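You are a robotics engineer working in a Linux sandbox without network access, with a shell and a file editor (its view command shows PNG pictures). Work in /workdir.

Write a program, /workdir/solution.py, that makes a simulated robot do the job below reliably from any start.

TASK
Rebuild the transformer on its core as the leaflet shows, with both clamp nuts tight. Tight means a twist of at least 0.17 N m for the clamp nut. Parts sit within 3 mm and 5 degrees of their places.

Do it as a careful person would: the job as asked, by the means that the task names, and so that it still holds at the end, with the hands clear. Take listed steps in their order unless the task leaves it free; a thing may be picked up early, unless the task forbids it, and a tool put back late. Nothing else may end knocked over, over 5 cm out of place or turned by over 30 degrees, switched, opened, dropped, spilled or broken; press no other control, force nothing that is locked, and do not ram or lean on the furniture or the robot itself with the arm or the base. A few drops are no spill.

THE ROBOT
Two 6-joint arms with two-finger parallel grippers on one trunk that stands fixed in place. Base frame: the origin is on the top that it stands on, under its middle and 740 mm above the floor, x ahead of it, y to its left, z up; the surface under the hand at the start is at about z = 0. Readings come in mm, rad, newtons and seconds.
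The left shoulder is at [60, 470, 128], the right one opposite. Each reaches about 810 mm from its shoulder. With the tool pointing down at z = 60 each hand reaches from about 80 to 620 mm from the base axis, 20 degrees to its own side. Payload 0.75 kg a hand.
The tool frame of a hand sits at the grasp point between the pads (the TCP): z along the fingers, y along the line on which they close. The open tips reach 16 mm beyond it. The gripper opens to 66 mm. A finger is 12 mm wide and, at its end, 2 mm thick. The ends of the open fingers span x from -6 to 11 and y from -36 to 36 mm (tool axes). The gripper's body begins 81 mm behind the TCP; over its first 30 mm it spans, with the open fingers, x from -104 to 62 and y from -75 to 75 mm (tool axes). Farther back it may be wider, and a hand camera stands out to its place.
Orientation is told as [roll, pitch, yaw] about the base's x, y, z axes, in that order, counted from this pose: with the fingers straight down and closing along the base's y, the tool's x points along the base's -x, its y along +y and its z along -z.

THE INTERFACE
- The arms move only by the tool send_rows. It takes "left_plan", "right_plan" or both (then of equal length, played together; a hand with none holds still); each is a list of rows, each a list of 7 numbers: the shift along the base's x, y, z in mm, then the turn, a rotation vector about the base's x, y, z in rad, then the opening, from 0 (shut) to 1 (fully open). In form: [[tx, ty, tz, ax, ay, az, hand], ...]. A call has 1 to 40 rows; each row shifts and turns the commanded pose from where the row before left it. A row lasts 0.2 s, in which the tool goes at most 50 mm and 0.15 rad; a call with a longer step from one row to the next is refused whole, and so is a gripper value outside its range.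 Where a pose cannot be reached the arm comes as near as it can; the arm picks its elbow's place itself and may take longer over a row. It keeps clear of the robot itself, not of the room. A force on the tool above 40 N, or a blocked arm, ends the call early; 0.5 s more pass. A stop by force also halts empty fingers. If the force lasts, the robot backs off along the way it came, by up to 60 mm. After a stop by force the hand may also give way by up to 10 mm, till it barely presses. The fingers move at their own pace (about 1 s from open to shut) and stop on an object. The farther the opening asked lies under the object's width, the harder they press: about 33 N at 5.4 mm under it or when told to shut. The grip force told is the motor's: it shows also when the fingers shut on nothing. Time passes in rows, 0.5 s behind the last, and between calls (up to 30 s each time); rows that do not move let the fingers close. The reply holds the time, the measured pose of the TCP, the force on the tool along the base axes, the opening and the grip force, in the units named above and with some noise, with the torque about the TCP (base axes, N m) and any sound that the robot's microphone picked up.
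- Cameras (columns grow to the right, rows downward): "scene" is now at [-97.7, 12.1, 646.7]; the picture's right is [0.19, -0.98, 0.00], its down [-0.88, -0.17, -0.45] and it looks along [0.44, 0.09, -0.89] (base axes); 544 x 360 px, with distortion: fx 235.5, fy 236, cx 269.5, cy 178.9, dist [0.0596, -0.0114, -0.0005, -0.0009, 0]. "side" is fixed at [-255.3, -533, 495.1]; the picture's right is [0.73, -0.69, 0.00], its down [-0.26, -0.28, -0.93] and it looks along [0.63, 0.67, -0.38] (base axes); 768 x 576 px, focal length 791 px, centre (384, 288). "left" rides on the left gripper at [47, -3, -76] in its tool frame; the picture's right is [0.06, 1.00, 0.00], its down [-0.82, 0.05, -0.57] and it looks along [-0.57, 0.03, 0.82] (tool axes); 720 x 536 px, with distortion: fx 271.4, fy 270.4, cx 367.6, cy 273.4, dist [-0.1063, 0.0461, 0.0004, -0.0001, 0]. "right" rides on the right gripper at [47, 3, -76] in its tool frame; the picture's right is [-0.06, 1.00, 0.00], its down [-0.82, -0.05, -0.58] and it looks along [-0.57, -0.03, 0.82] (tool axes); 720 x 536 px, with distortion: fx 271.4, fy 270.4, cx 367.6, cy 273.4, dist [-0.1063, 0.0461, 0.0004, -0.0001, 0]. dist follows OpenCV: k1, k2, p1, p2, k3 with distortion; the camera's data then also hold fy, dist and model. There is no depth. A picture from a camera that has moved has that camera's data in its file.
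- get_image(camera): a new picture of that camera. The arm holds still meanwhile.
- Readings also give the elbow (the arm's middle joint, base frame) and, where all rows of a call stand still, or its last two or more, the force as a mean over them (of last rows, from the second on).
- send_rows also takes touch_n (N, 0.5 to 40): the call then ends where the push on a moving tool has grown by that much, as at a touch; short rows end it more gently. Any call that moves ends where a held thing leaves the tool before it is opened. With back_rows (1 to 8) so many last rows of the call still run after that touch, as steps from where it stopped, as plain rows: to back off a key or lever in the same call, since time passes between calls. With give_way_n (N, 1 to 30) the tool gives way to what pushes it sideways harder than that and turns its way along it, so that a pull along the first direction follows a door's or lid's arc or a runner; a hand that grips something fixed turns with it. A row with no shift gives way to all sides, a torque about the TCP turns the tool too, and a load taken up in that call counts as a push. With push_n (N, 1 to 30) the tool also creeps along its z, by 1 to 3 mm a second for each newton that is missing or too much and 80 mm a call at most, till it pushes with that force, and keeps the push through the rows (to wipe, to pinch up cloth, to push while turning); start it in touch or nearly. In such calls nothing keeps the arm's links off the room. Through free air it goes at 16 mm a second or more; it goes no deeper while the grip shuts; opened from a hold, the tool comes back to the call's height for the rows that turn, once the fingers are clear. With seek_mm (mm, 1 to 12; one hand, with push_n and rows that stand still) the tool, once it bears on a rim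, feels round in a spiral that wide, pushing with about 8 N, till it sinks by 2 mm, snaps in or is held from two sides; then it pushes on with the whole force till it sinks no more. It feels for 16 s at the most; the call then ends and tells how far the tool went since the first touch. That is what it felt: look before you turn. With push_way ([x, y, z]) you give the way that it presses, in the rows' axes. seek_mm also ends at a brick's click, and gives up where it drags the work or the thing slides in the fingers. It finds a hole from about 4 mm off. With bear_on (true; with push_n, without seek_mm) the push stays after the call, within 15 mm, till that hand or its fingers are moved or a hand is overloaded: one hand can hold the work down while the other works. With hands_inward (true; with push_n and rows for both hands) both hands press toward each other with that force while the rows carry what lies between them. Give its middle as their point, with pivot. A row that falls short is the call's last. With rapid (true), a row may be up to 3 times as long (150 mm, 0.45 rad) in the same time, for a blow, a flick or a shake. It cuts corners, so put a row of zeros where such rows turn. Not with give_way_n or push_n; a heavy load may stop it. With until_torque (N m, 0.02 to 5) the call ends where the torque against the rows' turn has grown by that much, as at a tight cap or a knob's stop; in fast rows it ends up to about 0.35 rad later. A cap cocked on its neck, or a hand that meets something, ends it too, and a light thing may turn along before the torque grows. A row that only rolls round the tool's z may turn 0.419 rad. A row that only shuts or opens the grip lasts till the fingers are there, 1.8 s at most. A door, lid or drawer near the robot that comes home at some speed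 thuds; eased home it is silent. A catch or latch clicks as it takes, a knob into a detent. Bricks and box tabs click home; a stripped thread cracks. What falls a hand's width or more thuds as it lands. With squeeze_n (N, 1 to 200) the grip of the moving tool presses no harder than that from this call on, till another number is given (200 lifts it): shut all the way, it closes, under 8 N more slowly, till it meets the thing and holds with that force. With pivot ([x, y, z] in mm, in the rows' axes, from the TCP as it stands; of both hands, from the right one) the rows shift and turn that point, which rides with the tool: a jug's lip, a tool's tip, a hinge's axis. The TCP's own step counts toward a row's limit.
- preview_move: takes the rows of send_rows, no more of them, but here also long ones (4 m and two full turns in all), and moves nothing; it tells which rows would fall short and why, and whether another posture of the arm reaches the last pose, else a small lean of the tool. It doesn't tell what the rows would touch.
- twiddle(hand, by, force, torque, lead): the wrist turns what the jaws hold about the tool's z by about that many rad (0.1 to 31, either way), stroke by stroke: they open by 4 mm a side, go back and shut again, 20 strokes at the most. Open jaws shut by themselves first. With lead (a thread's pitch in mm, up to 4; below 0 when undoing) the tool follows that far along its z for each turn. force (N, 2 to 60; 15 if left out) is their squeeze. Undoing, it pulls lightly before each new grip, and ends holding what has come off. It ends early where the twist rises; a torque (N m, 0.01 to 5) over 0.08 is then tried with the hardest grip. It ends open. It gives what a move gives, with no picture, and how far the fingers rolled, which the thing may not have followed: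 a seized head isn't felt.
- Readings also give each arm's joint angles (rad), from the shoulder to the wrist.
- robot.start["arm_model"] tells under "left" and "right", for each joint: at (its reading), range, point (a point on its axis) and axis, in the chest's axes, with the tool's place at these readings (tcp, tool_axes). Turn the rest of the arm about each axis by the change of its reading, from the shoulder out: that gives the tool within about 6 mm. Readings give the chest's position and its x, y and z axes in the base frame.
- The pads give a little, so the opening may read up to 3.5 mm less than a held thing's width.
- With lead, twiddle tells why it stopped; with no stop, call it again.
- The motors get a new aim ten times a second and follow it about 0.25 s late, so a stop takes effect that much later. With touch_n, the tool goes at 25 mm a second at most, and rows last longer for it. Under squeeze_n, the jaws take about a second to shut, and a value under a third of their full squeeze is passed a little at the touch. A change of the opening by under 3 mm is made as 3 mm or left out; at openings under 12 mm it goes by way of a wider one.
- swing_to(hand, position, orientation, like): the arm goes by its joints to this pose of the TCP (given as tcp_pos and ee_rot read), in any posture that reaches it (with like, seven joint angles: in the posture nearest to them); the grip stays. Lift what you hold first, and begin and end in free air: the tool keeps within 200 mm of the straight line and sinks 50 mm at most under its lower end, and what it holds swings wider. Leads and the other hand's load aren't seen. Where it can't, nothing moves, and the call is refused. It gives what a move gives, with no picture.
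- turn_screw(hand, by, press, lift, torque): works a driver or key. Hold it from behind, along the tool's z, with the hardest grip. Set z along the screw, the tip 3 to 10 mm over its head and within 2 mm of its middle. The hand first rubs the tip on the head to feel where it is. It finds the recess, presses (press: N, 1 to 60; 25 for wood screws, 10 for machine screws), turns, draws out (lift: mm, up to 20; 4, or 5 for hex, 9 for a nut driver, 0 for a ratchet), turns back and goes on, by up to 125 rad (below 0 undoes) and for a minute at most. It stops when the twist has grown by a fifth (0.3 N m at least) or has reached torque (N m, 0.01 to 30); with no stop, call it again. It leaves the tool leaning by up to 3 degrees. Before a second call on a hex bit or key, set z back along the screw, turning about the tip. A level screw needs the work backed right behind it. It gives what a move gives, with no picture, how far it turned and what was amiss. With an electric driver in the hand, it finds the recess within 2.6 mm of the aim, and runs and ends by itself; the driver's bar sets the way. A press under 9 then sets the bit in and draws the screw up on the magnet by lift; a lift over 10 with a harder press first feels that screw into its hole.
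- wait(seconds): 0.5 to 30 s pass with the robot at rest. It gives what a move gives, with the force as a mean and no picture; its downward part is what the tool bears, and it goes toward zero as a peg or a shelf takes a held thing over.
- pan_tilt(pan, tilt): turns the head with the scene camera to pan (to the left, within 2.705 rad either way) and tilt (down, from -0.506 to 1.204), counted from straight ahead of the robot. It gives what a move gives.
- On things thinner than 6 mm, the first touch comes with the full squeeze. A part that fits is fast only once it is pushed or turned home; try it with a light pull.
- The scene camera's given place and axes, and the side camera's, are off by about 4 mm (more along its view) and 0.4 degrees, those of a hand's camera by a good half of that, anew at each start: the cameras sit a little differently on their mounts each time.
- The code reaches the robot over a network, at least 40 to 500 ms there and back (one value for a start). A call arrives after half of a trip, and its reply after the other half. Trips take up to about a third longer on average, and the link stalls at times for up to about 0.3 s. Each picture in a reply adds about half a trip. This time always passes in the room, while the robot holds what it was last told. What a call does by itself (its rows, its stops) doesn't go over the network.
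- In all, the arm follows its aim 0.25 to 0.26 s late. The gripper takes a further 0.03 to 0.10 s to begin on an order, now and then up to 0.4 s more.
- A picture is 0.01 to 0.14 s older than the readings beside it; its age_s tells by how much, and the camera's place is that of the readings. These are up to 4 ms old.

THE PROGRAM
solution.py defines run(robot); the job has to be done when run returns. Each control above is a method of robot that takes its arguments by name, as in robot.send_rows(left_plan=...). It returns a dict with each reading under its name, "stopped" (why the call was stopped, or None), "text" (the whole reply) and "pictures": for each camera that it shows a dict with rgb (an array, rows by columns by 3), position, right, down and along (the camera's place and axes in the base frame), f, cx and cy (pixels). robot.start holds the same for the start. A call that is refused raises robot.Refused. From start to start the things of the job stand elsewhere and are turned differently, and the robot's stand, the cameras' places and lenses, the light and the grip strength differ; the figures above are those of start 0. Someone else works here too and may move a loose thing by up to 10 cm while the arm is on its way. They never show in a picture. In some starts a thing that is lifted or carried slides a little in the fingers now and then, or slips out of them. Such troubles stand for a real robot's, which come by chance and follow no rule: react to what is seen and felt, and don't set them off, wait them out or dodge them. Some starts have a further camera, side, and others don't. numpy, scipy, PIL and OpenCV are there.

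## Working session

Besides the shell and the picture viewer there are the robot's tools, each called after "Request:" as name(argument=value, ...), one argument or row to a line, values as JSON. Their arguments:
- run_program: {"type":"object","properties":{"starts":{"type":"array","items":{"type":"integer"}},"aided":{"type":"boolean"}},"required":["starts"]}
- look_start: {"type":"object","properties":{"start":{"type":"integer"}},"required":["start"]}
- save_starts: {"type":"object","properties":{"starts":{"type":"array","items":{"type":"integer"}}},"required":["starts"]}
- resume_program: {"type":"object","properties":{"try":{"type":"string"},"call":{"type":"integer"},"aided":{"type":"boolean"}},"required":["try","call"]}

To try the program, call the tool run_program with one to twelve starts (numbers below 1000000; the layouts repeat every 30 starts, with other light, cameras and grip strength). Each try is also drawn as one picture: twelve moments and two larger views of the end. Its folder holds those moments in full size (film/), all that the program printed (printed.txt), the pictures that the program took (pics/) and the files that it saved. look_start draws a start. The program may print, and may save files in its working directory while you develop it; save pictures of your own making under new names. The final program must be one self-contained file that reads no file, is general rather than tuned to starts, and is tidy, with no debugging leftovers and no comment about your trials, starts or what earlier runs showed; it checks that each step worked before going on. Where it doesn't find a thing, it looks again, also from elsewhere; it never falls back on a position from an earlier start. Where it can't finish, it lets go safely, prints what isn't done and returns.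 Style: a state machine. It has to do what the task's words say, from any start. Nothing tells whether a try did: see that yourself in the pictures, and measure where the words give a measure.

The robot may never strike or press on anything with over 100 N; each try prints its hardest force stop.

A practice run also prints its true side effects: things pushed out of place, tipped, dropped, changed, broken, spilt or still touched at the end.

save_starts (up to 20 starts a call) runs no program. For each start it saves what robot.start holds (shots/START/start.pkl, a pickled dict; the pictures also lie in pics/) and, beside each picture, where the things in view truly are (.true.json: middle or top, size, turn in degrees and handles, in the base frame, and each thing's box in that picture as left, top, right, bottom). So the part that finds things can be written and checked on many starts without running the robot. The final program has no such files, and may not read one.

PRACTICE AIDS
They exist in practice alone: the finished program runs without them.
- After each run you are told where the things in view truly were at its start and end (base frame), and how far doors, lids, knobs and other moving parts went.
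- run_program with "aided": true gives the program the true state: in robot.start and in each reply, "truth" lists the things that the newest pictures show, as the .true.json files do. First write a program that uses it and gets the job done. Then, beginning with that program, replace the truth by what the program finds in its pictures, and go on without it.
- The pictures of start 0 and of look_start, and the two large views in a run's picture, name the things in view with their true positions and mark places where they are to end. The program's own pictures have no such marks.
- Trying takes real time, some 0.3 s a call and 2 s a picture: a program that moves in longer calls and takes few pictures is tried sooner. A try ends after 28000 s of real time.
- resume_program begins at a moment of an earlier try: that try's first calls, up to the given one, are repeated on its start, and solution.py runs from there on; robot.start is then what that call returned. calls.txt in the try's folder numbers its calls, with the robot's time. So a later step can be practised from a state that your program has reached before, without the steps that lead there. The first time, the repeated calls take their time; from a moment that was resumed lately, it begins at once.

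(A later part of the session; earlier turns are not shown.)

```bash
cd /workdir && cat src/h_job.py
```

```text
# ---------------------------------------------------------------- the job

class State(Enum):
    SURVEY = auto()
    SEARCH = auto()
    PLAN = auto()
    CALIBRATE = auto()
    IDENTIFY = auto()
    TAKE = auto()
    SLIDE = auto()
    SET_DOWN = auto()
    CARRY = auto()
    ALIGN = auto()
    INSERT = auto()
    RUN_NUT = auto()
    TIGHTEN = auto()
    CHECK = auto()
    RECOVER = auto()
    FINISH = auto()
    END = auto()


HELD_ERRORS = (2, 0.8, 2, 1, 3, 1)
SLID_ERRORS = (6, 0.8, 6, 1, 9, 1)
SEATED_ERRORS = (1.5, 1.5, 1.2, 1, 1, 1.5)
ON_STUD_ERRORS = (0.5, 0.5, 3, 0, 0, 0)
SEARCH_PLACES = [(420, 100), (420, -100), (450, 280), (450, -280), (200, 130), (200, -130), (600, 100), (600, -100),
                 (280, 400), (280, -400)]
ENTRY_OFFSETS = [(0, 0), (0, 0), (1, 0), (-1, 0), (0, 1), (0, -1), (0, 0)]
MOST_TROUBLES = 25
ROLL_LIMIT, STROKE, PITCH = 2.8, 0.25, 1.0
TIGHT_TWIST, FIRM_TWIST, AMPLE_TWIST = 0.17, 0.185, 0.24
WRIST_FRICTION = 0.015


def top_of(thing):
    return LEG_TOP if thing.kind == "core" else thing.shape.height


class Job:
    """The state machine: each state is a method that gives the next state."""

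    def __init__(self, robot):
        self.world = World(robot)
        self.planner = Planner(self.world)
        self.state = State.SURVEY
        self.trip = None
        self.core_seen = None               # the core's pose as the working arm last had it
        self.nut_height = None
        self.troubles = 0
        self.misses = 0                     # times that the part in hand has not gone on
        self.searched = 0                   # places looked at for what is missing

    def run(self):
        while self.state is not State.END:
            self.advance()
        self.report()

    def advance(self):
        try:
            self.state = getattr(self, self.state.name.lower())()
        except Trouble as trouble:
            print(f"{self.state.name}: {trouble}")
            self.troubles += 1
            self.state = State.RECOVER if self.troubles < MOST_TROUBLES + 5 else State.END

    def open_seats(self):
        return [seat for seat in SEATS if all(part.seat != seat for part in self.world.parts)]

    def nuts_on(self):
        return [part for part in self.world.parts if part.kind == "nut" and part.seat]

    # ------------------------------------------------------------ ways through the air

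    def travel(self, arm, goal):
        """Up, across and down to a pose, by the lowest way that keeps clear of everything."""
        load = self.world.load(arm)
        cloud, hand = self.world.obstacles([load]), hand_shape(round(max(arm.opening, 66 * arm.grip)))

        def gap(T):
            if not load:
                return hand.clearance(T, cloud)
            held = T @ load.riding
            return min(hand.clearance(T, cloud), load.shape.clearance(held, cloud), load.shape.lowest(held))

        here, routes = arm.tool, []
        levels = ((65, 0), (110, 0), (165, 0), (205, 0), (205, 0.25), (240, 0.25))
        for z, inward in levels[2 if self.world.missing() else 0:]:
            up, over = (arm.within_reach(at_height(T, max(z, T[2, 3]))) for T in (here, goal))
            drawn = [shifted(T, inward * (arm.chain.shoulder - T[:3, 3]) * (1, 1, 0)) for T in (up, over)]
            corners = [up, *drawn, over] if inward else [up, over]
            routes.append((-min(gap(T) for a, b in zip(corners, corners[1:]) for T in arm.line(a, b, 20)), corners))
            if routes[-1][0] < -20:
                break
        corners = cheapest(routes)[1]
        corners = [T for T, end in zip(corners, [here, *[None] * (len(corners) - 2), goal])
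                   if end is None or abs(T[2, 3] - end[2, 3]) > 3]
        arm.move(*corners, goal)

    def make_room(self, arm):
        """Park all arms but this one."""
        for other in self.world.arms:
            goal = tool_pose((330, 0.96 * other.chain.shoulder[1], 230), 0)
            if other is not arm and norm(other.tool[:3, 3] - goal[:3, 3]) > 40:
                self.travel(other, goal)

    def look_from(self, arm, point, back, z, turn=0.0):
        """Take the hand, turned away from the line to its shoulder, to where it sees a point from so far back."""
        centre = arm.chain.shoulder[:2]
        yaw = math.atan2(*(point[:2] - centre)[::-1]) + turn
        way = point[:2] - back * np.array([math.cos(yaw), math.sin(yaw)]) - centre
        arm.grip = 1.0
        self.make_room(arm)
        goal = tool_pose((*centre + unit(way) * np.clip(norm(way), 220, 525), z), yaw)
        cloud = self.world.obstacles()
        while hand_shape(66).clearance(arm.within_reach(goal), cloud) < 15 and goal[2, 3] < 240:
            goal = shifted(goal, 15 * UP)
        self.travel(arm, goal)
        return arm.view()

    def nearest_arm(self, point):
        return min(self.world.arms, key=lambda arm: norm(point[:2] - arm.chain.shoulder[:2]))

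    # ------------------------------------------------------------ finding and planning

    def survey(self):
        self.make_room(None)
        self.world.survey_from_head()
        return State.PLAN

    def search(self):
        """Look for what is missing with a hand's camera: where it was last, on the core, then all over the table."""
        world = self.world
        places = [world.missing()[0].pose[:2, 3], world.core.pose[:2, 3], *np.array(SEARCH_PLACES)]
        if self.searched >= len(places):
            return State.FINISH
        place = places[self.searched]
        arm = self.nearest_arm(place)
        view = self.look_from(arm, place, 70, 200)
        if self.searched == 1 and world.core.found:
            self.search_seat(arm, view)
        world.survey_from_hand(arm, view)
        self.searched += 1
        return State.PLAN

    def search_seat(self, arm, view):
        """A missing part may have dropped into the seat that it was meant for."""
        seat = self.open_seats()[0]
        part = next((thing for thing in self.world.missing() if thing.kind == seat.kind), None)
        if part:
            self.locate(arm, self.world.core, view=view)
            errors = (3, 3, (seat.entry - seat.z) / 4 + 2, 4, 4, 0 if part.kind == "nut" else 5)
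            T, part.lie = self.core_seen @ flat_pose(seat.x, 0, 0, seat.z), part.kind
            seen = self.world.sight_near(arm, view, part, T, freedoms(T, errors), 0.5)
            if seen is not None:
                part.carrier, part.riding = self.world.core, inverse(self.core_seen) @ seen
                part.found, part.fallen = True, False
                self.judge(part, seat)

    def plan(self):
        world, planner, seats = self.world, self.planner, self.open_seats()
        missing = [thing.kind for thing in world.missing()]
        slack = [nut for nut in self.nuts_on() if (self.is_high(nut) if seats else nut.twist is None)]
        self.misses, self.searched = 0, self.searched if missing else 0
        if self.trip and world.load(self.trip.arm):
            arm, part, grasp = self.trip[1:4]
            self.trip = planner.relay(part, arm, takes=[(0, arm, grasp)]) or self.trip._replace(seat=None, target=None)
            return State.SET_DOWN if self.trip.target is not None else State.FINISH
        if self.troubles >= MOST_TROUBLES or not (seats or slack):
            return State.FINISH
        if missing and (self.searched < 6 or "core" in missing or seats[0].kind in missing):
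            return State.SEARCH
        if not all(arm.calibrated for arm in world.arms):
            return State.CALIBRATE
        if any(part.found and part.fallen for part in world.parts):
            return State.IDENTIFY
        misplaced = planner.misfit(world.core, [world.core.pose])[0] > MOST_MISFIT
        self.trip = planner.slide_trip(world.core) if misplaced else None
        self.trip = self.trip or (planner.nut_trip(slack[0]) if slack else planner.next_trip(seats[0]))
        return State.TAKE if self.trip else State.FINISH

    def calibrate(self):
        """Look at a large thing with the wrist turned this way and that, to learn an arm's errors."""
        world = self.world
        arm = [arm for arm in world.arms if not arm.calibrated][-1]
        marks = [thing for thing in world.loose() if thing.found and thing.kind not in ("shunt", "nut")]
        marks.sort(key=lambda t: max(norm((t.pose[:3, 3] - arm.chain.shoulder)[:2]), 500) - 170 * (t is world.core))
        good = 0
        for back, z, turn in ((50, 180, 0), (30, 165, 1.5), (30, 165, -1.5), (130, 165, 0)):
            view = self.look_from(arm, marks[0].pose[:3, 3], back, z, turn)
            near = [mark for mark in marks if norm(mark.pose[:2, 3] - arm.tool[:2, 3]) < 200][:2]
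            good += any([world.sight(arm, view, mark) is not None for mark in near])
        if good < 3:
            marks[0].lose()
            raise Trouble(f"the {marks[0].kind} isn't where it was")
        arm.calibrated = True
        return State.PLAN

    def identify(self):
        """See from three sides which way up a part has fallen."""
        part = next(part for part in self.world.parts if part.found and part.fallen)
        arm, place, guesses = self.nearest_arm(part.pose[:3, 3]), part.pose[:3, 3], None
        for back, turn in ((0, 0), (35, 1.4), (35, -1.4)):
            guesses = self.world.weigh_lies(arm, self.look_from(arm, place, back, 75, turn), part, guesses)
            place = guesses[0][2][:3, 3]
        merit, lie, T = guesses[0]
        if merit < 3 * GOOD_FIT[part.kind]:
            part.lose(fallen=True)
            raise Trouble(f"the {part.kind} can't be made out")
        part.lay((*T[:2, 3], yaw_of(T)), (1.5, 1.5, 0.04), arm.index, arm.camera_twists)
        part.lie, part.fallen, part.inspected = lie, False, True
        return State.PLAN

    # ------------------------------------------------------------ taking and bringing nearer

    def locate(self, arm, thing, errors=SEATED_ERRORS, view=None):
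        """A close look at a thing that rests on the table or on the core."""
        world, view = self.world, view or arm.view()
        if thing is world.core:
            seen = self.core_seen = world.sight_core(arm, view)
        elif thing.carrier:
            expected = self.locate(arm, world.core, view=view) @ thing.riding
            seen = world.sight_near(arm, view, thing, expected, freedoms(expected, errors))
            if seen is not None:
                thing.riding = inverse(self.core_seen) @ seen
        else:
            seen = world.sight(arm, view, thing)
        if seen is None:
            thing.lose()
            raise Trouble(f"the {thing.kind} isn't where it was")
        return seen

    def take(self):
        _, arm, thing, grasp, _, seat, sliding = self.trip
        self.make_room(arm)
        planned = thing.pose
        above = top_of(thing) - apply(grasp.pose, (0, 0, TIP))[2]
        over = lambda T, z: shifted(T @ grasp.pose, z * UP)
        arm.grip = grasp.opening / 66
        self.travel(arm, over(planned, above + 50))
        first = self.locate(arm, thing)
        change = difference(first, planned)
        was_inspected, thing.inspected = thing.inspected, True
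        if not was_inspected and (norm(change[:2]) > 6 or abs(change[5]) > 0.2):
            return State.PLAN
        arm.move(over(first, above + 10))
        seen = self.locate(arm, thing)
        if norm(difference(seen, first)[:2]) > 3.5:
            thing.stir(10)
            raise Trouble(f"the {thing.kind} has moved")
        for _ in range(3):
            arm.move(over(seen, above + 4))
            if norm(apply(arm.tool, PAD)[:2] - apply(over(seen, 0), PAD)[:2]) < 2:
                break
        arm.move(over(seen, 3))
        arm.nudge(over(seen, 0), PAD, 0.6 if seat else 1.2)
        thing.stir()
        arm.close(grasp.width)
        thing.doubts = 0
        if sliding:
            return State.SLIDE
        thing.carrier, thing.riding = arm, inverse(grasp.pose)
        if thing.seat:
            return State.RUN_NUT
        return State.CARRY if seat else State.SET_DOWN

    def leave(self, arm, thing, T):
        """Let go of a thing that stands on the table at about this pose. A tipped one falls over."""
        arm.relax()
        thing.lay((*T[:2, 3], yaw_of(T)), (2.5, 2.5, 0.05), arm.index[:6], arm.camera_twists[:6])
        thing.inspected = True
        if T[2, 2] < 0.9:
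            arm.open(self.trip.grasp.width + 7)
            arm.move(arm.tool @ pose((0, 0, -30)), pace=8)
            thing.lose(fallen=True)
        else:
            arm.open(self.trip.grasp.opening)
        arm.move(shifted(arm.tool, (top_of(thing) + 15) * UP))

    def slide(self):
        """Drag a thing that is too heavy to be lifted where it stands."""
        arm, thing, grasp, target = self.trip[1:5]
        goal = at_height(target @ grasp.pose, arm.tool[2, 3])
        thing.found = False
        for _ in range(10):
            error = difference(goal, arm.tool)
            if norm(error[:2]) < 5 and abs(error[5]) < 0.07:
                break
            arm.move(goal, pace=8)
        self.leave(arm, thing, arm.tool @ inverse(grasp.pose))
        self.locate(arm, thing)
        return State.PLAN

    def set_down(self):
        arm, part, target = self.trip.arm, self.trip.thing, self.trip.target
        over = lambda z: shifted(target, z * UP) @ inverse(part.riding)
        height = lambda: part.shape.lowest(part.pose)
        self.travel(arm, over(30))
        self.look_in_hand(arm, arm.view())
        arm.move(over(12))
        arm.move(over(2))
        arm.sink(lambda: height() + 1.5)
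        if height() > 6 and self.look_in_hand(arm, arm.view()) and height() > 6:
            raise Trouble(f"the {part.kind} doesn't get down to the table")
        self.leave(arm, part, part.pose)
        return State.PLAN if part.found else State.SURVEY

    # ------------------------------------------------------------ fitting

    def look_in_hand(self, arm, view):
        """See how the part sits in the fingers; if it isn't seen at once, it may have slid."""
        part = self.world.load(arm)
        pads = arm.tool @ pose(PAD)
        seen = self.world.sight_near(arm, view, part, part.pose, freedoms(pads, HELD_ERRORS), 0.5)
        if seen is None:
            seen = self.world.sight_near(arm, view, part, part.pose, freedoms(pads, SLID_ERRORS))
        if seen is not None:
            part.riding = inverse(arm.tool) @ seen
        return seen is not None

    def look_at_work(self, arm):
        """The core and the part in the hand, from one picture."""
        view = arm.view()
        self.locate(arm, self.world.core, view=view)
        return self.look_in_hand(arm, view)

    def on_core(self, part):
        return inverse(self.core_seen) @ part.pose

    def over_seat(self, z):
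        """The tool's pose that holds the part in line with its seat, with its underside at this height."""
        return self.core_seen @ at_height(self.trip.target, z) @ inverse(self.trip.thing.riding)

    def carry(self):
        _, arm, part, grasp, _, seat, _ = self.trip
        fitting = self.planner.fitting(arm, inverse(part.riding), grasp.opening, seat, self.world.obstacles([part]))
        if not fitting:
            raise Trouble(f"the {part.kind} can't be brought over its seat")
        self.trip = self.trip._replace(target=fitting[1])
        self.core_seen = self.world.core.pose
        self.travel(arm, self.over_seat(max(seat.entry + 26, STUD_TOP + 14)))
        self.look_at_work(arm)
        arm.move(self.over_seat(seat.entry + 14))
        return State.ALIGN

    def centre(self, tolerance, offset=(0, 0)):
        """Bring the part in line with its seat, at whatever height it is."""
        arm, part = self.trip.arm, self.trip.thing
        goal = shifted(self.over_seat(self.on_core(part)[2, 3]), self.core_seen[:3, :2] @ offset)
        arm.nudge(goal, part.riding[:3, 3], tolerance, math.inf, 8)

    def align(self):
        arm, part, seat = self.trip.arm, self.trip.thing, self.trip.seat
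        self.look_at_work(arm)
        arm.move(self.over_seat(seat.entry + 7))
        arm.nudge(self.over_seat(seat.entry + 4), part.riding[:3, 3], 0.6)
        self.look_at_work(arm)
        return State.INSERT

    def insert(self):
        arm, part, seat = self.trip.arm, self.trip.thing, self.trip.seat
        height = lambda: self.on_core(part)[2, 3]
        self.world.core.stir()
        arm.sink(lambda: height() - max(seat.entry - 3.5, seat.z + 0.3),
                 lambda: height() > seat.entry + 0.8 and self.centre(0.4, ENTRY_OFFSETS[self.misses]))
        if part.kind == "nut":
            self.look_at_work(arm)
            if self.judge(part, seat):
                return State.RUN_NUT
        if part.kind == "nut" or height() > max(seat.entry - 2.5, seat.z + 2):
            self.misses += 1
            if self.misses == len(ENTRY_OFFSETS):
                raise Trouble(f"the {part.kind} doesn't go on")
            print(f"the {part.kind} rests on the rim")
            arm.relax()
            arm.move(shifted(arm.tool, (seat.entry + 9 - height()) * UP))
            return State.ALIGN
        for _ in range(10):
            if height() < seat.z + 2:
                break
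            arm.move(self.over_seat(max(height() - 10, seat.z)))
        arm.sink(lambda: height() - seat.z - 0.3)
        if height() > seat.z + 3:
            self.look_at_work(arm)
        if height() > seat.z + 3:
            raise Trouble(f"the {part.kind} sticks {height() - seat.z:.0f} mm over its seat")
        arm.relax()
        if part.kind in ("shunt", "yoke"):
            self.centre(0.6)
        return self.let_go(self.trip.target)

    def let_go(self, riding):
        arm, part, grasp = self.trip[1:4]
        part.carrier, part.riding = self.world.core, riding
        self.world.core.stir()
        arm.open(grasp.opening)
        arm.move(at_height(arm.tool, riding[2, 3] + TIP + 45))
        return State.CHECK

    def judge(self, part, seat):
        """Count a part as seated if it lies well within what is allowed; a nut has only to be on its stud."""
        T = part.riding if part.carrier is self.world.core else self.on_core(part)
        offset, height, turn = norm(T[:2, 3] - (seat.x, 0)), T[2, 3] - seat.z, wrap(yaw_of(T), math.pi)
        if part.kind == "nut":
            seated = offset < 1.5 and T[2, 3] < STUD_TOP - 1.2
        else:
            seated = offset < 2.1 and abs(height) < 2.4 and math.hypot(turn, lean_of(T)) < rad(4)
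        part.seat = seat if seated else None
        if seated and part.carrier is self.world.core:
            part.riding = flat_pose(*T[:2, 3], yaw_of(T), T[2, 3] if part.kind == "nut" else seat.z)
        return seated

    def check(self):
        """See that the part lies in its seat; one that doesn't will be taken up again."""
        arm, part, seat = self.trip.arm, self.trip.thing, self.trip.seat
        self.locate(arm, part, ON_STUD_ERRORS if part.seat else SEATED_ERRORS)
        if not self.judge(part, seat):
            raise Trouble(f"the {part.kind} doesn't lie in its seat")
        return State.PLAN

    # ------------------------------------------------------------ the nuts

    def is_high(self, nut):
        return nut.riding[2, 3] > nut.seat.z + 1.5

    def on_stud(self):
        return pose((self.trip.seat.x, 0, self.nut_height))

    def regrip(self, arm, nut, roll_back=True):
        """Let go of the nut, roll the wrist back and take the nut again by its middle."""
        around = lambda T: shifted(arm.tool, T[:3, 3] + 3.3 * UP - apply(arm.tool, GRIP_POINT))
        arm.relax()
        nut.carrier, nut.riding = self.world.core, self.on_stud()
        self.world.core.stir(0.5)
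        arm.open(40)
        if roll_back:
            if not arm.nudge(around(self.core_seen @ nut.riding), GRIP_POINT, 2.5, 2):
                raise Trouble("the fingers aren't clear of the nut")
            arm.roll(-ROLL_LIMIT - arm.rolled)
        seen = self.locate(arm, nut, ON_STUD_ERRORS)
        self.nut_height += 0.7 * (nut.riding[2, 3] - self.nut_height)
        arm.nudge(around(seen), GRIP_POINT, 0.5, 1)
        arm.close(self.trip.grasp.width)
        nut.carrier, nut.riding = arm, inverse(arm.tool) @ seen

    def run_nut(self):
        """Turn the nut down stroke by stroke. The first one stops just short of the bar, which it would tilt."""
        arm, nut, seat = self.trip.arm, self.trip.thing, self.trip.seat
        alone = bool(self.open_seats())
        self.nut_height = self.on_core(nut)[2, 3]
        for _ in range(16):
            left = (self.nut_height - seat.z - 0.2) * 2 * math.pi / PITCH
            room, start = ROLL_LIMIT - arm.rolled, arm.rolled
            stopped = min(room, left) > 0.1 and arm.roll(min(room, left), until_torque=0.1)
            self.nut_height -= (arm.rolled - start) * PITCH / (2 * math.pi)
            if left < room or stopped and self.nut_height < seat.z + 1.5:
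                arm.relax()
                return self.let_go(self.on_stud()) if alone else State.TIGHTEN
            self.regrip(arm, nut)
        raise Trouble("the nut doesn't run down")

    def tighten(self):
        """Many short strokes: on a tight nut the pads begin to slip, and the hand then wanders off its middle."""
        arm, nut, seat = self.trip.arm, self.trip.thing, self.trip.seat
        twists = []
        self.regrip(arm, nut)
        for _ in range(80):
            arm.roll(STROKE, pace=0.13, rest=4)
            twists.append(arm.twist - WRIST_FRICTION)
            held, hard = sum(sorted(twists)[-3:]) / 3, sum(twist > 0.1 for twist in twists)
            if held > AMPLE_TWIST or hard >= (16 if held > FIRM_TWIST else 40):
                break
            wandered = apply(inverse(arm.tool), (self.core_seen @ self.on_stud())[:3, 3])[0] - GRIP_POINT[0]
            spent = arm.rolled > ROLL_LIMIT - STROKE
            if spent or abs(wandered) > 1.8:
                self.regrip(arm, nut, spent)
        if hard < 3:
            raise Trouble("the nut doesn't get tight")
        nut.twist = held
        arm.relax()
        return self.let_go(self.on_stud())

    # ------------------------------------------------------------ troubles and the end

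    def recover(self):
        """Take the hands straight up. A part that is still held goes along, but for a nut on its stud."""
        for arm in self.world.arms:
            part = self.world.load(arm)
            if part and part.seat:
                part.carrier, part.riding = self.world.core, self.on_stud()
            elif part and not arm.width:
                part.lose(fallen=True)
            if arm.tool[2, 3] < 170:
                arm.relax()
                if not self.world.load(arm):
                    arm.open(min(66, max(arm.opening + 6, self.trip.grasp.opening if self.trip else 0)))
                arm.move(at_height(arm.tool, 190))
        self.world.core.stir()
        return State.SURVEY

    def finish(self):
        """Lower whatever is still held till it rests, let go, and take the hands clear."""
        for arm in self.world.arms:
            part = self.world.load(arm)
            if part:
                arm.sink(lambda: part.shape.lowest(part.pose) + 1.5)
                self.leave(arm, part, part.pose)
        self.make_room(None)
        return State.END

    def report(self):
        undone = [f"the {seat.kind} isn't fitted" for seat in self.open_seats()]
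        for nut in self.nuts_on():
            if nut.twist is None:
                undone.append("a nut isn't tightened")
            elif nut.twist < TIGHT_TWIST:
                undone.append(f"a nut was felt to hold only {nut.twist:.2f} N m")
        twists = " and ".join(f"{nut.twist or 0:.2f}" for nut in self.nuts_on())
        print("Not done: " + "; ".join(undone) if undone else f"Done; the nuts hold {twists} N m.")


def run(robot):
    Job(robot).run()
```

```bash
cd /workdir && cat src/d_chain.py src/e_arm.py
```

```text
# ---------------------------------------------------------------- the arms

def turn_between(axis, u, v):
    """The angle about an axis that takes the direction u to v."""
    return math.atan2(axis @ np.cross(u, v), u @ v - (axis @ u) * (axis @ v))


class Chain:
    """Forward and inverse kinematics of one six-joint arm with a spherical wrist."""

    def __init__(self, model, chest):
        real = [i for i, axis in enumerate(model["axis"]) if any(axis)]
        self.at, self.range = np.array(model["at"])[real], np.array(model["range"])[real]
        self.axes = unit(np.array(model["axis"])[real])
        self.points = np.array(model["point"])[real] + chest
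        u, _, v = np.linalg.svd(np.array(model["tool_axes"]).T)
        self.tool = pose(np.array(model["tcp"]) + chest, u @ v)
        self.shoulder = self.points[1]

    def links(self, q):
        """The rigid motion of each link from the model's posture."""
        moves = [np.eye(4)]
        for axis, point, angle in zip(self.axes, self.points, q - self.at):
            R = rotation(axis * angle)
            moves.append(moves[-1] @ pose(point - R @ point, R))
        return moves[1:]

    def forward(self, q):
        return self.links(q)[-1] @ self.tool

    def twists(self, q):
        """Each joint's twist in the base frame."""
        moves = self.links(q)
        axes = np.array([T[:3, :3] @ a for T, a in zip(moves, self.axes)])
        points = np.array([apply(T, p) for T, p in zip(moves, self.points)])
        return np.c_[np.cross(points, axes), axes]

    def jacobian(self, q):
        """How the joints shift the TCP and turn the tool."""
        twists = self.twists(q)
        return np.c_[twists[:, :3] + np.cross(twists[:, 3:], self.forward(q)[:3, 3]), twists[:, 3:]].T

    def wrist(self, T):
        return apply(T @ inverse(self.tool), self.points[4])

    def solve(self, T):
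        """Joint angles for a tool pose, elbow up; the arm is left stretched for a pose out of reach."""
        a, (_, shoulder, elbow, _, wrist, _) = self.axes, self.points
        upper, fore, goal = elbow - shoulder, wrist - elbow, self.wrist(T) - shoulder
        t0 = turn_between(a[0], upper + fore, goal)
        bend = turn_between(a[2], upper, fore)
        cosine = (goal @ goal - upper @ upper - fore @ fore) / (2 * norm(upper) * norm(fore))
        t2 = math.copysign(math.acos(np.clip(cosine, -1, 1)), bend) - bend
        t1 = turn_between(a[1], upper + rotation(a[2] * t2) @ fore, rotation(-a[0] * t0) @ goal)
        arm = rotation(a[0] * t0) @ rotation(a[1] * t1) @ rotation(a[2] * t2)
        rest = arm.T @ T[:3, :3] @ self.tool[:3, :3].T
        bend = turn_between(a[4], a[3], a[5])
        t4 = math.copysign(math.acos(np.clip(a[3] @ rest @ a[5], -1, 1)), bend) - bend
        t3 = turn_between(a[3], rotation(a[4] * t4) @ a[5], rest @ a[5])
        t5 = turn_between(a[5], a[4], (rotation(a[3] * t3) @ rotation(a[4] * t4)).T @ rest @ a[4])
        return wrap(self.at + (t0, t1, t2, t3, t4, t5))


class Trouble(Exception):
    """A step didn't work."""


class Belief:
    """A Kalman filter over the arms' calibration errors and the places of the things on the table."""

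    def __init__(self):
        self.mean, self.covariance = np.zeros(0), np.zeros((0, 0))

    def add(self, values, sigmas):
        index = np.arange(len(values)) + len(self.mean)
        self.mean = np.pad(self.mean, (0, len(values)))
        self.covariance = np.pad(self.covariance, (0, len(values)))
        self.reset(index, values, sigmas)
        return index

    def reset(self, index, values, sigmas):
        self.mean[index] = values
        self.covariance[index] = self.covariance[:, index] = 0
        self.covariance[index, index] = np.square(sigmas)

    def derive(self, index, values, sigmas, source, slopes):
        """Start variables afresh whose errors also follow, by these slopes, those of the source variables."""
        self.reset(index, values, sigmas)
        shared = slopes @ self.covariance[source]
        self.covariance[index] += shared
        self.covariance[:, index] += shared.T
        self.covariance[np.ix_(index, index)] += shared[:, source] @ slopes.T

    def loosen(self, index, sigmas):
        self.covariance[index, index] += np.square(sigmas)

    def spread(self, index, twists, noise):
        """Six twists that span what the given variables and the noise leave open."""
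        S = twists.T @ self.covariance[np.ix_(index, index)] @ twists + noise.T @ noise
        return np.linalg.cholesky(S).T

    def update(self, index, twists, free, fit):
        """Take in a Fit that was made along the twists of spread."""
        gain = self.covariance[:, index] @ twists @ np.linalg.inv(free)
        change = gain @ fit.amounts
        self.mean += change
        self.covariance -= gain @ (np.eye(6) - np.linalg.inv(fit.information)) @ gain.T
        self.covariance += np.diag((0.03 * change) ** 2)


JOINT_ERRORS = np.array([25, 12, 20, 45, 35, 30]) / 1000
MOUNT_ERRORS = (2.2, 2.2, 3.0, 0.25, 0.25, 0.25)
PICTURE_NOISE = (0.4, 0.4, 0.4, 0.12, 0.12, 0.12)
READING_WEIGHTS = 1 / np.array([0.08] * 3 + [0.0006] * 9)
ROW_TURN = 0.13
TRIM_LIMIT = np.array([20, 50, 60, 25, 45, 40]) / 1000
LEAST_STRETCH, EASY_STRETCH, FULL_STRETCH = 200, 555, 597       # from the shoulder to the wrist
EASY_MOMENT, MOST_MOMENT = 10.8, 11.4       # N m that the shoulder has to lift
MOST_OVERHANG = 95                          # a wall may stand close beside the robot
FINE_JOINTS = [0, 1, 4]                     # waist, shoulder and wrist pitch


class Arm:
    """One arm with its camera. Poses are true ones: the calibration errors are taken out."""

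    def __init__(self, robot, side, belief):
        start = robot.start
        self.robot, self.side, self.belief = robot, side, belief
        self.chain = Chain(start["arm_model"][side], np.array(start["chest position"]))
        self.index = belief.add(np.zeros(12), [*JOINT_ERRORS, *np.ones(6)])
        self.way = np.zeros(6)              # the way each joint last turned, against its friction
        self.free_trim = np.zeros(6)        # the trim with nothing in the hand
        self.grip = 1.0
        self.width = None                   # of the thing that it holds
        self.calibrated = False
        self.read(start)
        self.aim = pose(self.chain.forward(self.q + self.lag(self.q))[:3, 3], DOWN)
        self.given_mount = inverse(self.chain.forward(self.q)) @ View(start["pictures"][side]).camera

    def read(self, reply):
        """Blend the coarse joint angles with the finer reading of the tool's pose."""
        get = lambda name: np.array(reply[f"{self.side}_{name}"], float)
        q = np.delete(get("joint angles"), 2)
        told = pose(get("tcp_pos"), Rotation.from_euler("xyz", get("ee_rot")).as_matrix() @ DOWN)
        rows = np.vstack([self.chain.jacobian(q), np.eye(6)]) * READING_WEIGHTS[:, None]
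        error = np.r_[difference(told, self.chain.forward(q)), np.zeros(6)] * READING_WEIGHTS
        self.q = q + np.linalg.lstsq(rows, error, rcond=None)[0]
        self.opening, self.reply = float(get("opening")), reply
        self.push, self.twist = get("force")[2], -get("wrist_torque") @ told[:3, 2]

    @property
    def offsets(self):
        return self.belief.mean[self.index[:6]]

    @property
    def tool(self):
        return self.chain.forward(self.q + self.offsets)

    @property
    def mount(self):
        return self.given_mount @ screw(self.belief.mean[self.index[6:]] @ freedoms(np.eye(4), MOUNT_ERRORS))

    @property
    def camera(self):
        return self.tool @ self.mount

    def joints_for(self, T):
        return self.chain.solve(T) - self.offsets

    @property
    def camera_twists(self):
        """How each calibration error moves the camera."""
        return np.vstack([self.chain.twists(self.q + self.offsets), freedoms(self.camera, MOUNT_ERRORS)])

    def stretch(self, T):
        return norm(self.chain.wrist(T) - self.chain.shoulder)

    def overhang(self, T):
        """How far the back of the upper arm swings out sideways beyond the shoulder."""
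        if norm((self.chain.wrist(T) - self.chain.shoulder)[:2]) > 330:
            return 0.0
        waist, shoulder = self.chain.solve(T)[:2]
        return (25 - 300 * math.sin(shoulder)) * math.sin(waist) + 20 * math.cos(waist)

    def strain(self, T, weight=0.0):
        """Zero for an easy pose, about one at the end of the arm's reach or strength, infinite beyond."""
        wrist, tool = self.chain.wrist(T) - self.chain.shoulder, T[:3, 3] - self.chain.shoulder
        stretch, moment = norm(wrist), (13.2 * norm(wrist[:2]) + (3.4 + weight) * norm(tool[:2])) / 1000
        if not LEAST_STRETCH < stretch < FULL_STRETCH or moment > MOST_MOMENT or self.overhang(T) > MOST_OVERHANG:
            return math.inf
        q = self.joints_for(T)
        if (q < self.chain.range[:, 0] + 0.15).any() or (q > self.chain.range[:, 1] - 0.15).any() or q[4] < 0.4:
            return math.inf
        return ((max(0, stretch - EASY_STRETCH) / (FULL_STRETCH - EASY_STRETCH)) ** 2
                + (max(0, moment - EASY_MOMENT) / (MOST_MOMENT - EASY_MOMENT)) ** 2 + 0.01 * q[5] ** 2)

    def within_reach(self, T):
        """The pose, leaned about the TCP if the arm is too short for it or has no room behind it."""
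        axis = unit(np.cross(T[:3, 3] - self.chain.shoulder, UP))
        while lean_of(T) < 1.2:
            outward = int(self.stretch(T) > FULL_STRETCH) - int(self.overhang(T) > MOST_OVERHANG)
            if not outward:
                break
            T = pose(T[:3, 3], rotation(0.01 * outward * axis) @ T[:3, :3])
        return T

    def view(self):
        view = View(self.robot.get_image(camera=self.side)["pictures"][self.side])
        view.camera = self.camera
        return view

    def lag(self, q):
        """How far each joint's aim has to lead it, against gravity and friction."""
        reach = norm((self.chain.wrist(self.chain.forward(q)) - self.chain.shoulder)[:2])
        sag = np.array([0, 3.3 - reach / 26, -3 - reach / 37, 0, 0, 0])
        friction = np.array([1.5, reach / 40, 6, 1.5, 2.5, 1.5])
        return (sag + self.way * friction) / 1000

    @property
    def trim(self):
        """How much more the aim leads the joints now than lag expects."""
        return np.clip(self.chain.solve(self.aim) - self.q - self.lag(self.q), -TRIM_LIMIT, TRIM_LIMIT)

    def send(self, rows, **options):
        """Run rows. Gives True if the stop that the options ask for ended them."""
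        for k in range(0, len(rows), 40):
            plan = [[*map(float, row), self.grip] for row in rows[k:k + 40]]
            self.read(self.robot.send_rows(**{f"{self.side}_plan": plan}, **options))
            stopped = self.reply["stopped"] or ""
            if stopped or "out of reach" in self.reply["text"]:
                self.way[:] = 0
                self.aim = self.chain.forward(self.q + self.lag(self.q))
            if self.width and ("left the tool" in stopped or self.opening < self.width - 4.5):
                self.width = None
                raise Trouble("the part slipped out of the fingers")
            if "grew" in stopped:
                return True
            if stopped:
                raise Trouble(f"the {self.side} hand met something")
        return False

    def follow(self, path, **options):
        """Go through joint postures, taking up each joint's play where it turns back."""
        trim, rows = self.trim, []
        for last, q in zip([self.q, *path], path):
            self.way = np.where(abs(q - last) > 0.001, np.sign(q - last), self.way)
            aim = self.chain.forward(q + self.lag(q) + trim)
            step = difference(aim, self.aim)
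            count = math.ceil(max(norm(step[:3]) / 49, norm(step[3:]) / 0.149, 1))
            rows += [step / count] * count
            self.aim = aim
        return self.send(rows + [np.zeros(6)], **options)

    def line(self, start, goal, pace):
        """Poses from one to another, swinging round the shoulder; the wrist rolls within its range."""
        ends, centre = [], self.chain.shoulder * (1, 1, 0)
        for T in (start, goal):
            lean = np.cross(-UP, T[:3, 2])
            lean = unit(lean) * math.acos(np.clip(-T[2, 2], -1, 1))
            yaw = yaw_of(rotation(-lean) @ T[:3, :3] @ DOWN)
            x, y, z = T[:3, 3] - centre
            bearing = math.atan2(*(self.chain.wrist(T) - centre)[1::-1])
            ends.append(np.r_[math.hypot(x, y), z, math.atan2(y, x), lean[:2], bearing + wrap(yaw - bearing)])
        a, b = ends
        length = math.hypot(*(b - a)[:2], (b - a)[2] * max(a[0], b[0]))
        count = math.ceil(max(length / pace, norm(b[3:] - a[3:]) / ROW_TURN, 1))
        return [self.within_reach(tool_pose(centre + (r * math.cos(w), r * math.sin(w), z), yaw, lean))
                for r, z, w, *lean, yaw in np.linspace(a, b, count + 1)[1:]]

    def path(self, goals, pace=30):
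        """Poses from here through the goals, with a halt at each corner."""
        poses = []
        for start, goal in zip([self.tool, *goals], goals):
            poses += poses[-1:] + self.line(start, goal, pace)
        return poses

    def move(self, *goals, pace=30, **options):
        return self.follow([self.joints_for(T) for T in self.path(goals, pace)], **options)

    def relax(self):
        """Stop pressing on anything."""
        self.way[:] = 0
        aim = self.chain.forward(self.q + self.lag(self.q) + self.free_trim)
        step, self.aim = difference(aim, self.aim), aim
        count = math.ceil(max(norm(step[:3]) / 20, norm(step[3:]) / 0.1, 1))
        self.send([step / count] * count + [np.zeros(6)])

    @property
    def rolled(self):
        """The angle of the wrist's last joint, counted about the tool's z."""
        return self.q[5] * np.sign(self.chain.axes[5] @ self.chain.tool[:3, 2])

    def roll(self, angle, pace=0.4, rest=2, **options):
        count = max(1, math.ceil(abs(angle) / pace))
        step = np.r_[0, 0, 0, self.aim[:3, 2] * angle / count]
        self.aim = stepped(self.aim, step * count)
        return self.send([step] * count + [np.zeros(6)] * rest, **options)

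    def nudge(self, goal, point, tolerance, height_tolerance=1.2, tries=14):
        """Bring a point in the tool's frame to its goal, with one joint for each direction."""
        for attempt in range(tries):
            here = apply(self.tool, point)
            twists = self.chain.twists(self.q + self.offsets)[FINE_JOINTS]
            J = (twists[:, :3] + np.cross(twists[:, 3:], here)).T
            turns = np.linalg.solve(J, apply(goal, point) - here)
            across, down, outward = turns * norm(J, axis=0)
            slack = tolerance * (1 + attempt / tries)
            wanted = np.array([abs(across) > slack, abs(down) > height_tolerance, abs(outward) > slack])
            if not wanted.any():
                return True
            q = self.q.copy()
            q[FINE_JOINTS] += turns * wanted * (0.8, 0.6, 0.8)
            self.follow([q])
        return False

    def dip(self, depth):
        """Lower the tool by the shoulder alone, which leaves it in line; gives how far it sank."""
        before = self.tool[2, 3]
        step = np.eye(6)[1] * depth / norm((self.tool[:3, 3] - self.chain.shoulder)[:2])
        self.follow([self.q + step * share for share in (0.5, 1)])
        return before - self.tool[2, 3]

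    def sink(self, remaining, steer=lambda: None):
        """Lower the hand in small steps till nothing remains or it rests on something."""
        backlog = 0.0
        while remaining() > 0 and backlog < (4 if self.push > 5 else 8):
            steer()
            backlog = max(0.0, backlog + 2.2 - 1.15 * self.dip(2.2))

    def open(self, width):
        self.grip, self.width = width / 66, None
        self.send([np.zeros(6)] * 2)

    def close(self, width):
        """Shut the fingers on a thing of this width."""
        self.grip, self.free_trim = 0.0, self.trim
        self.send([np.zeros(6)] * 2)
        if not -3.5 < self.opening - width < 2:
            raise Trouble(f"the fingers shut to {self.opening:.1f} mm, not to {width} mm")
        self.width = width
```

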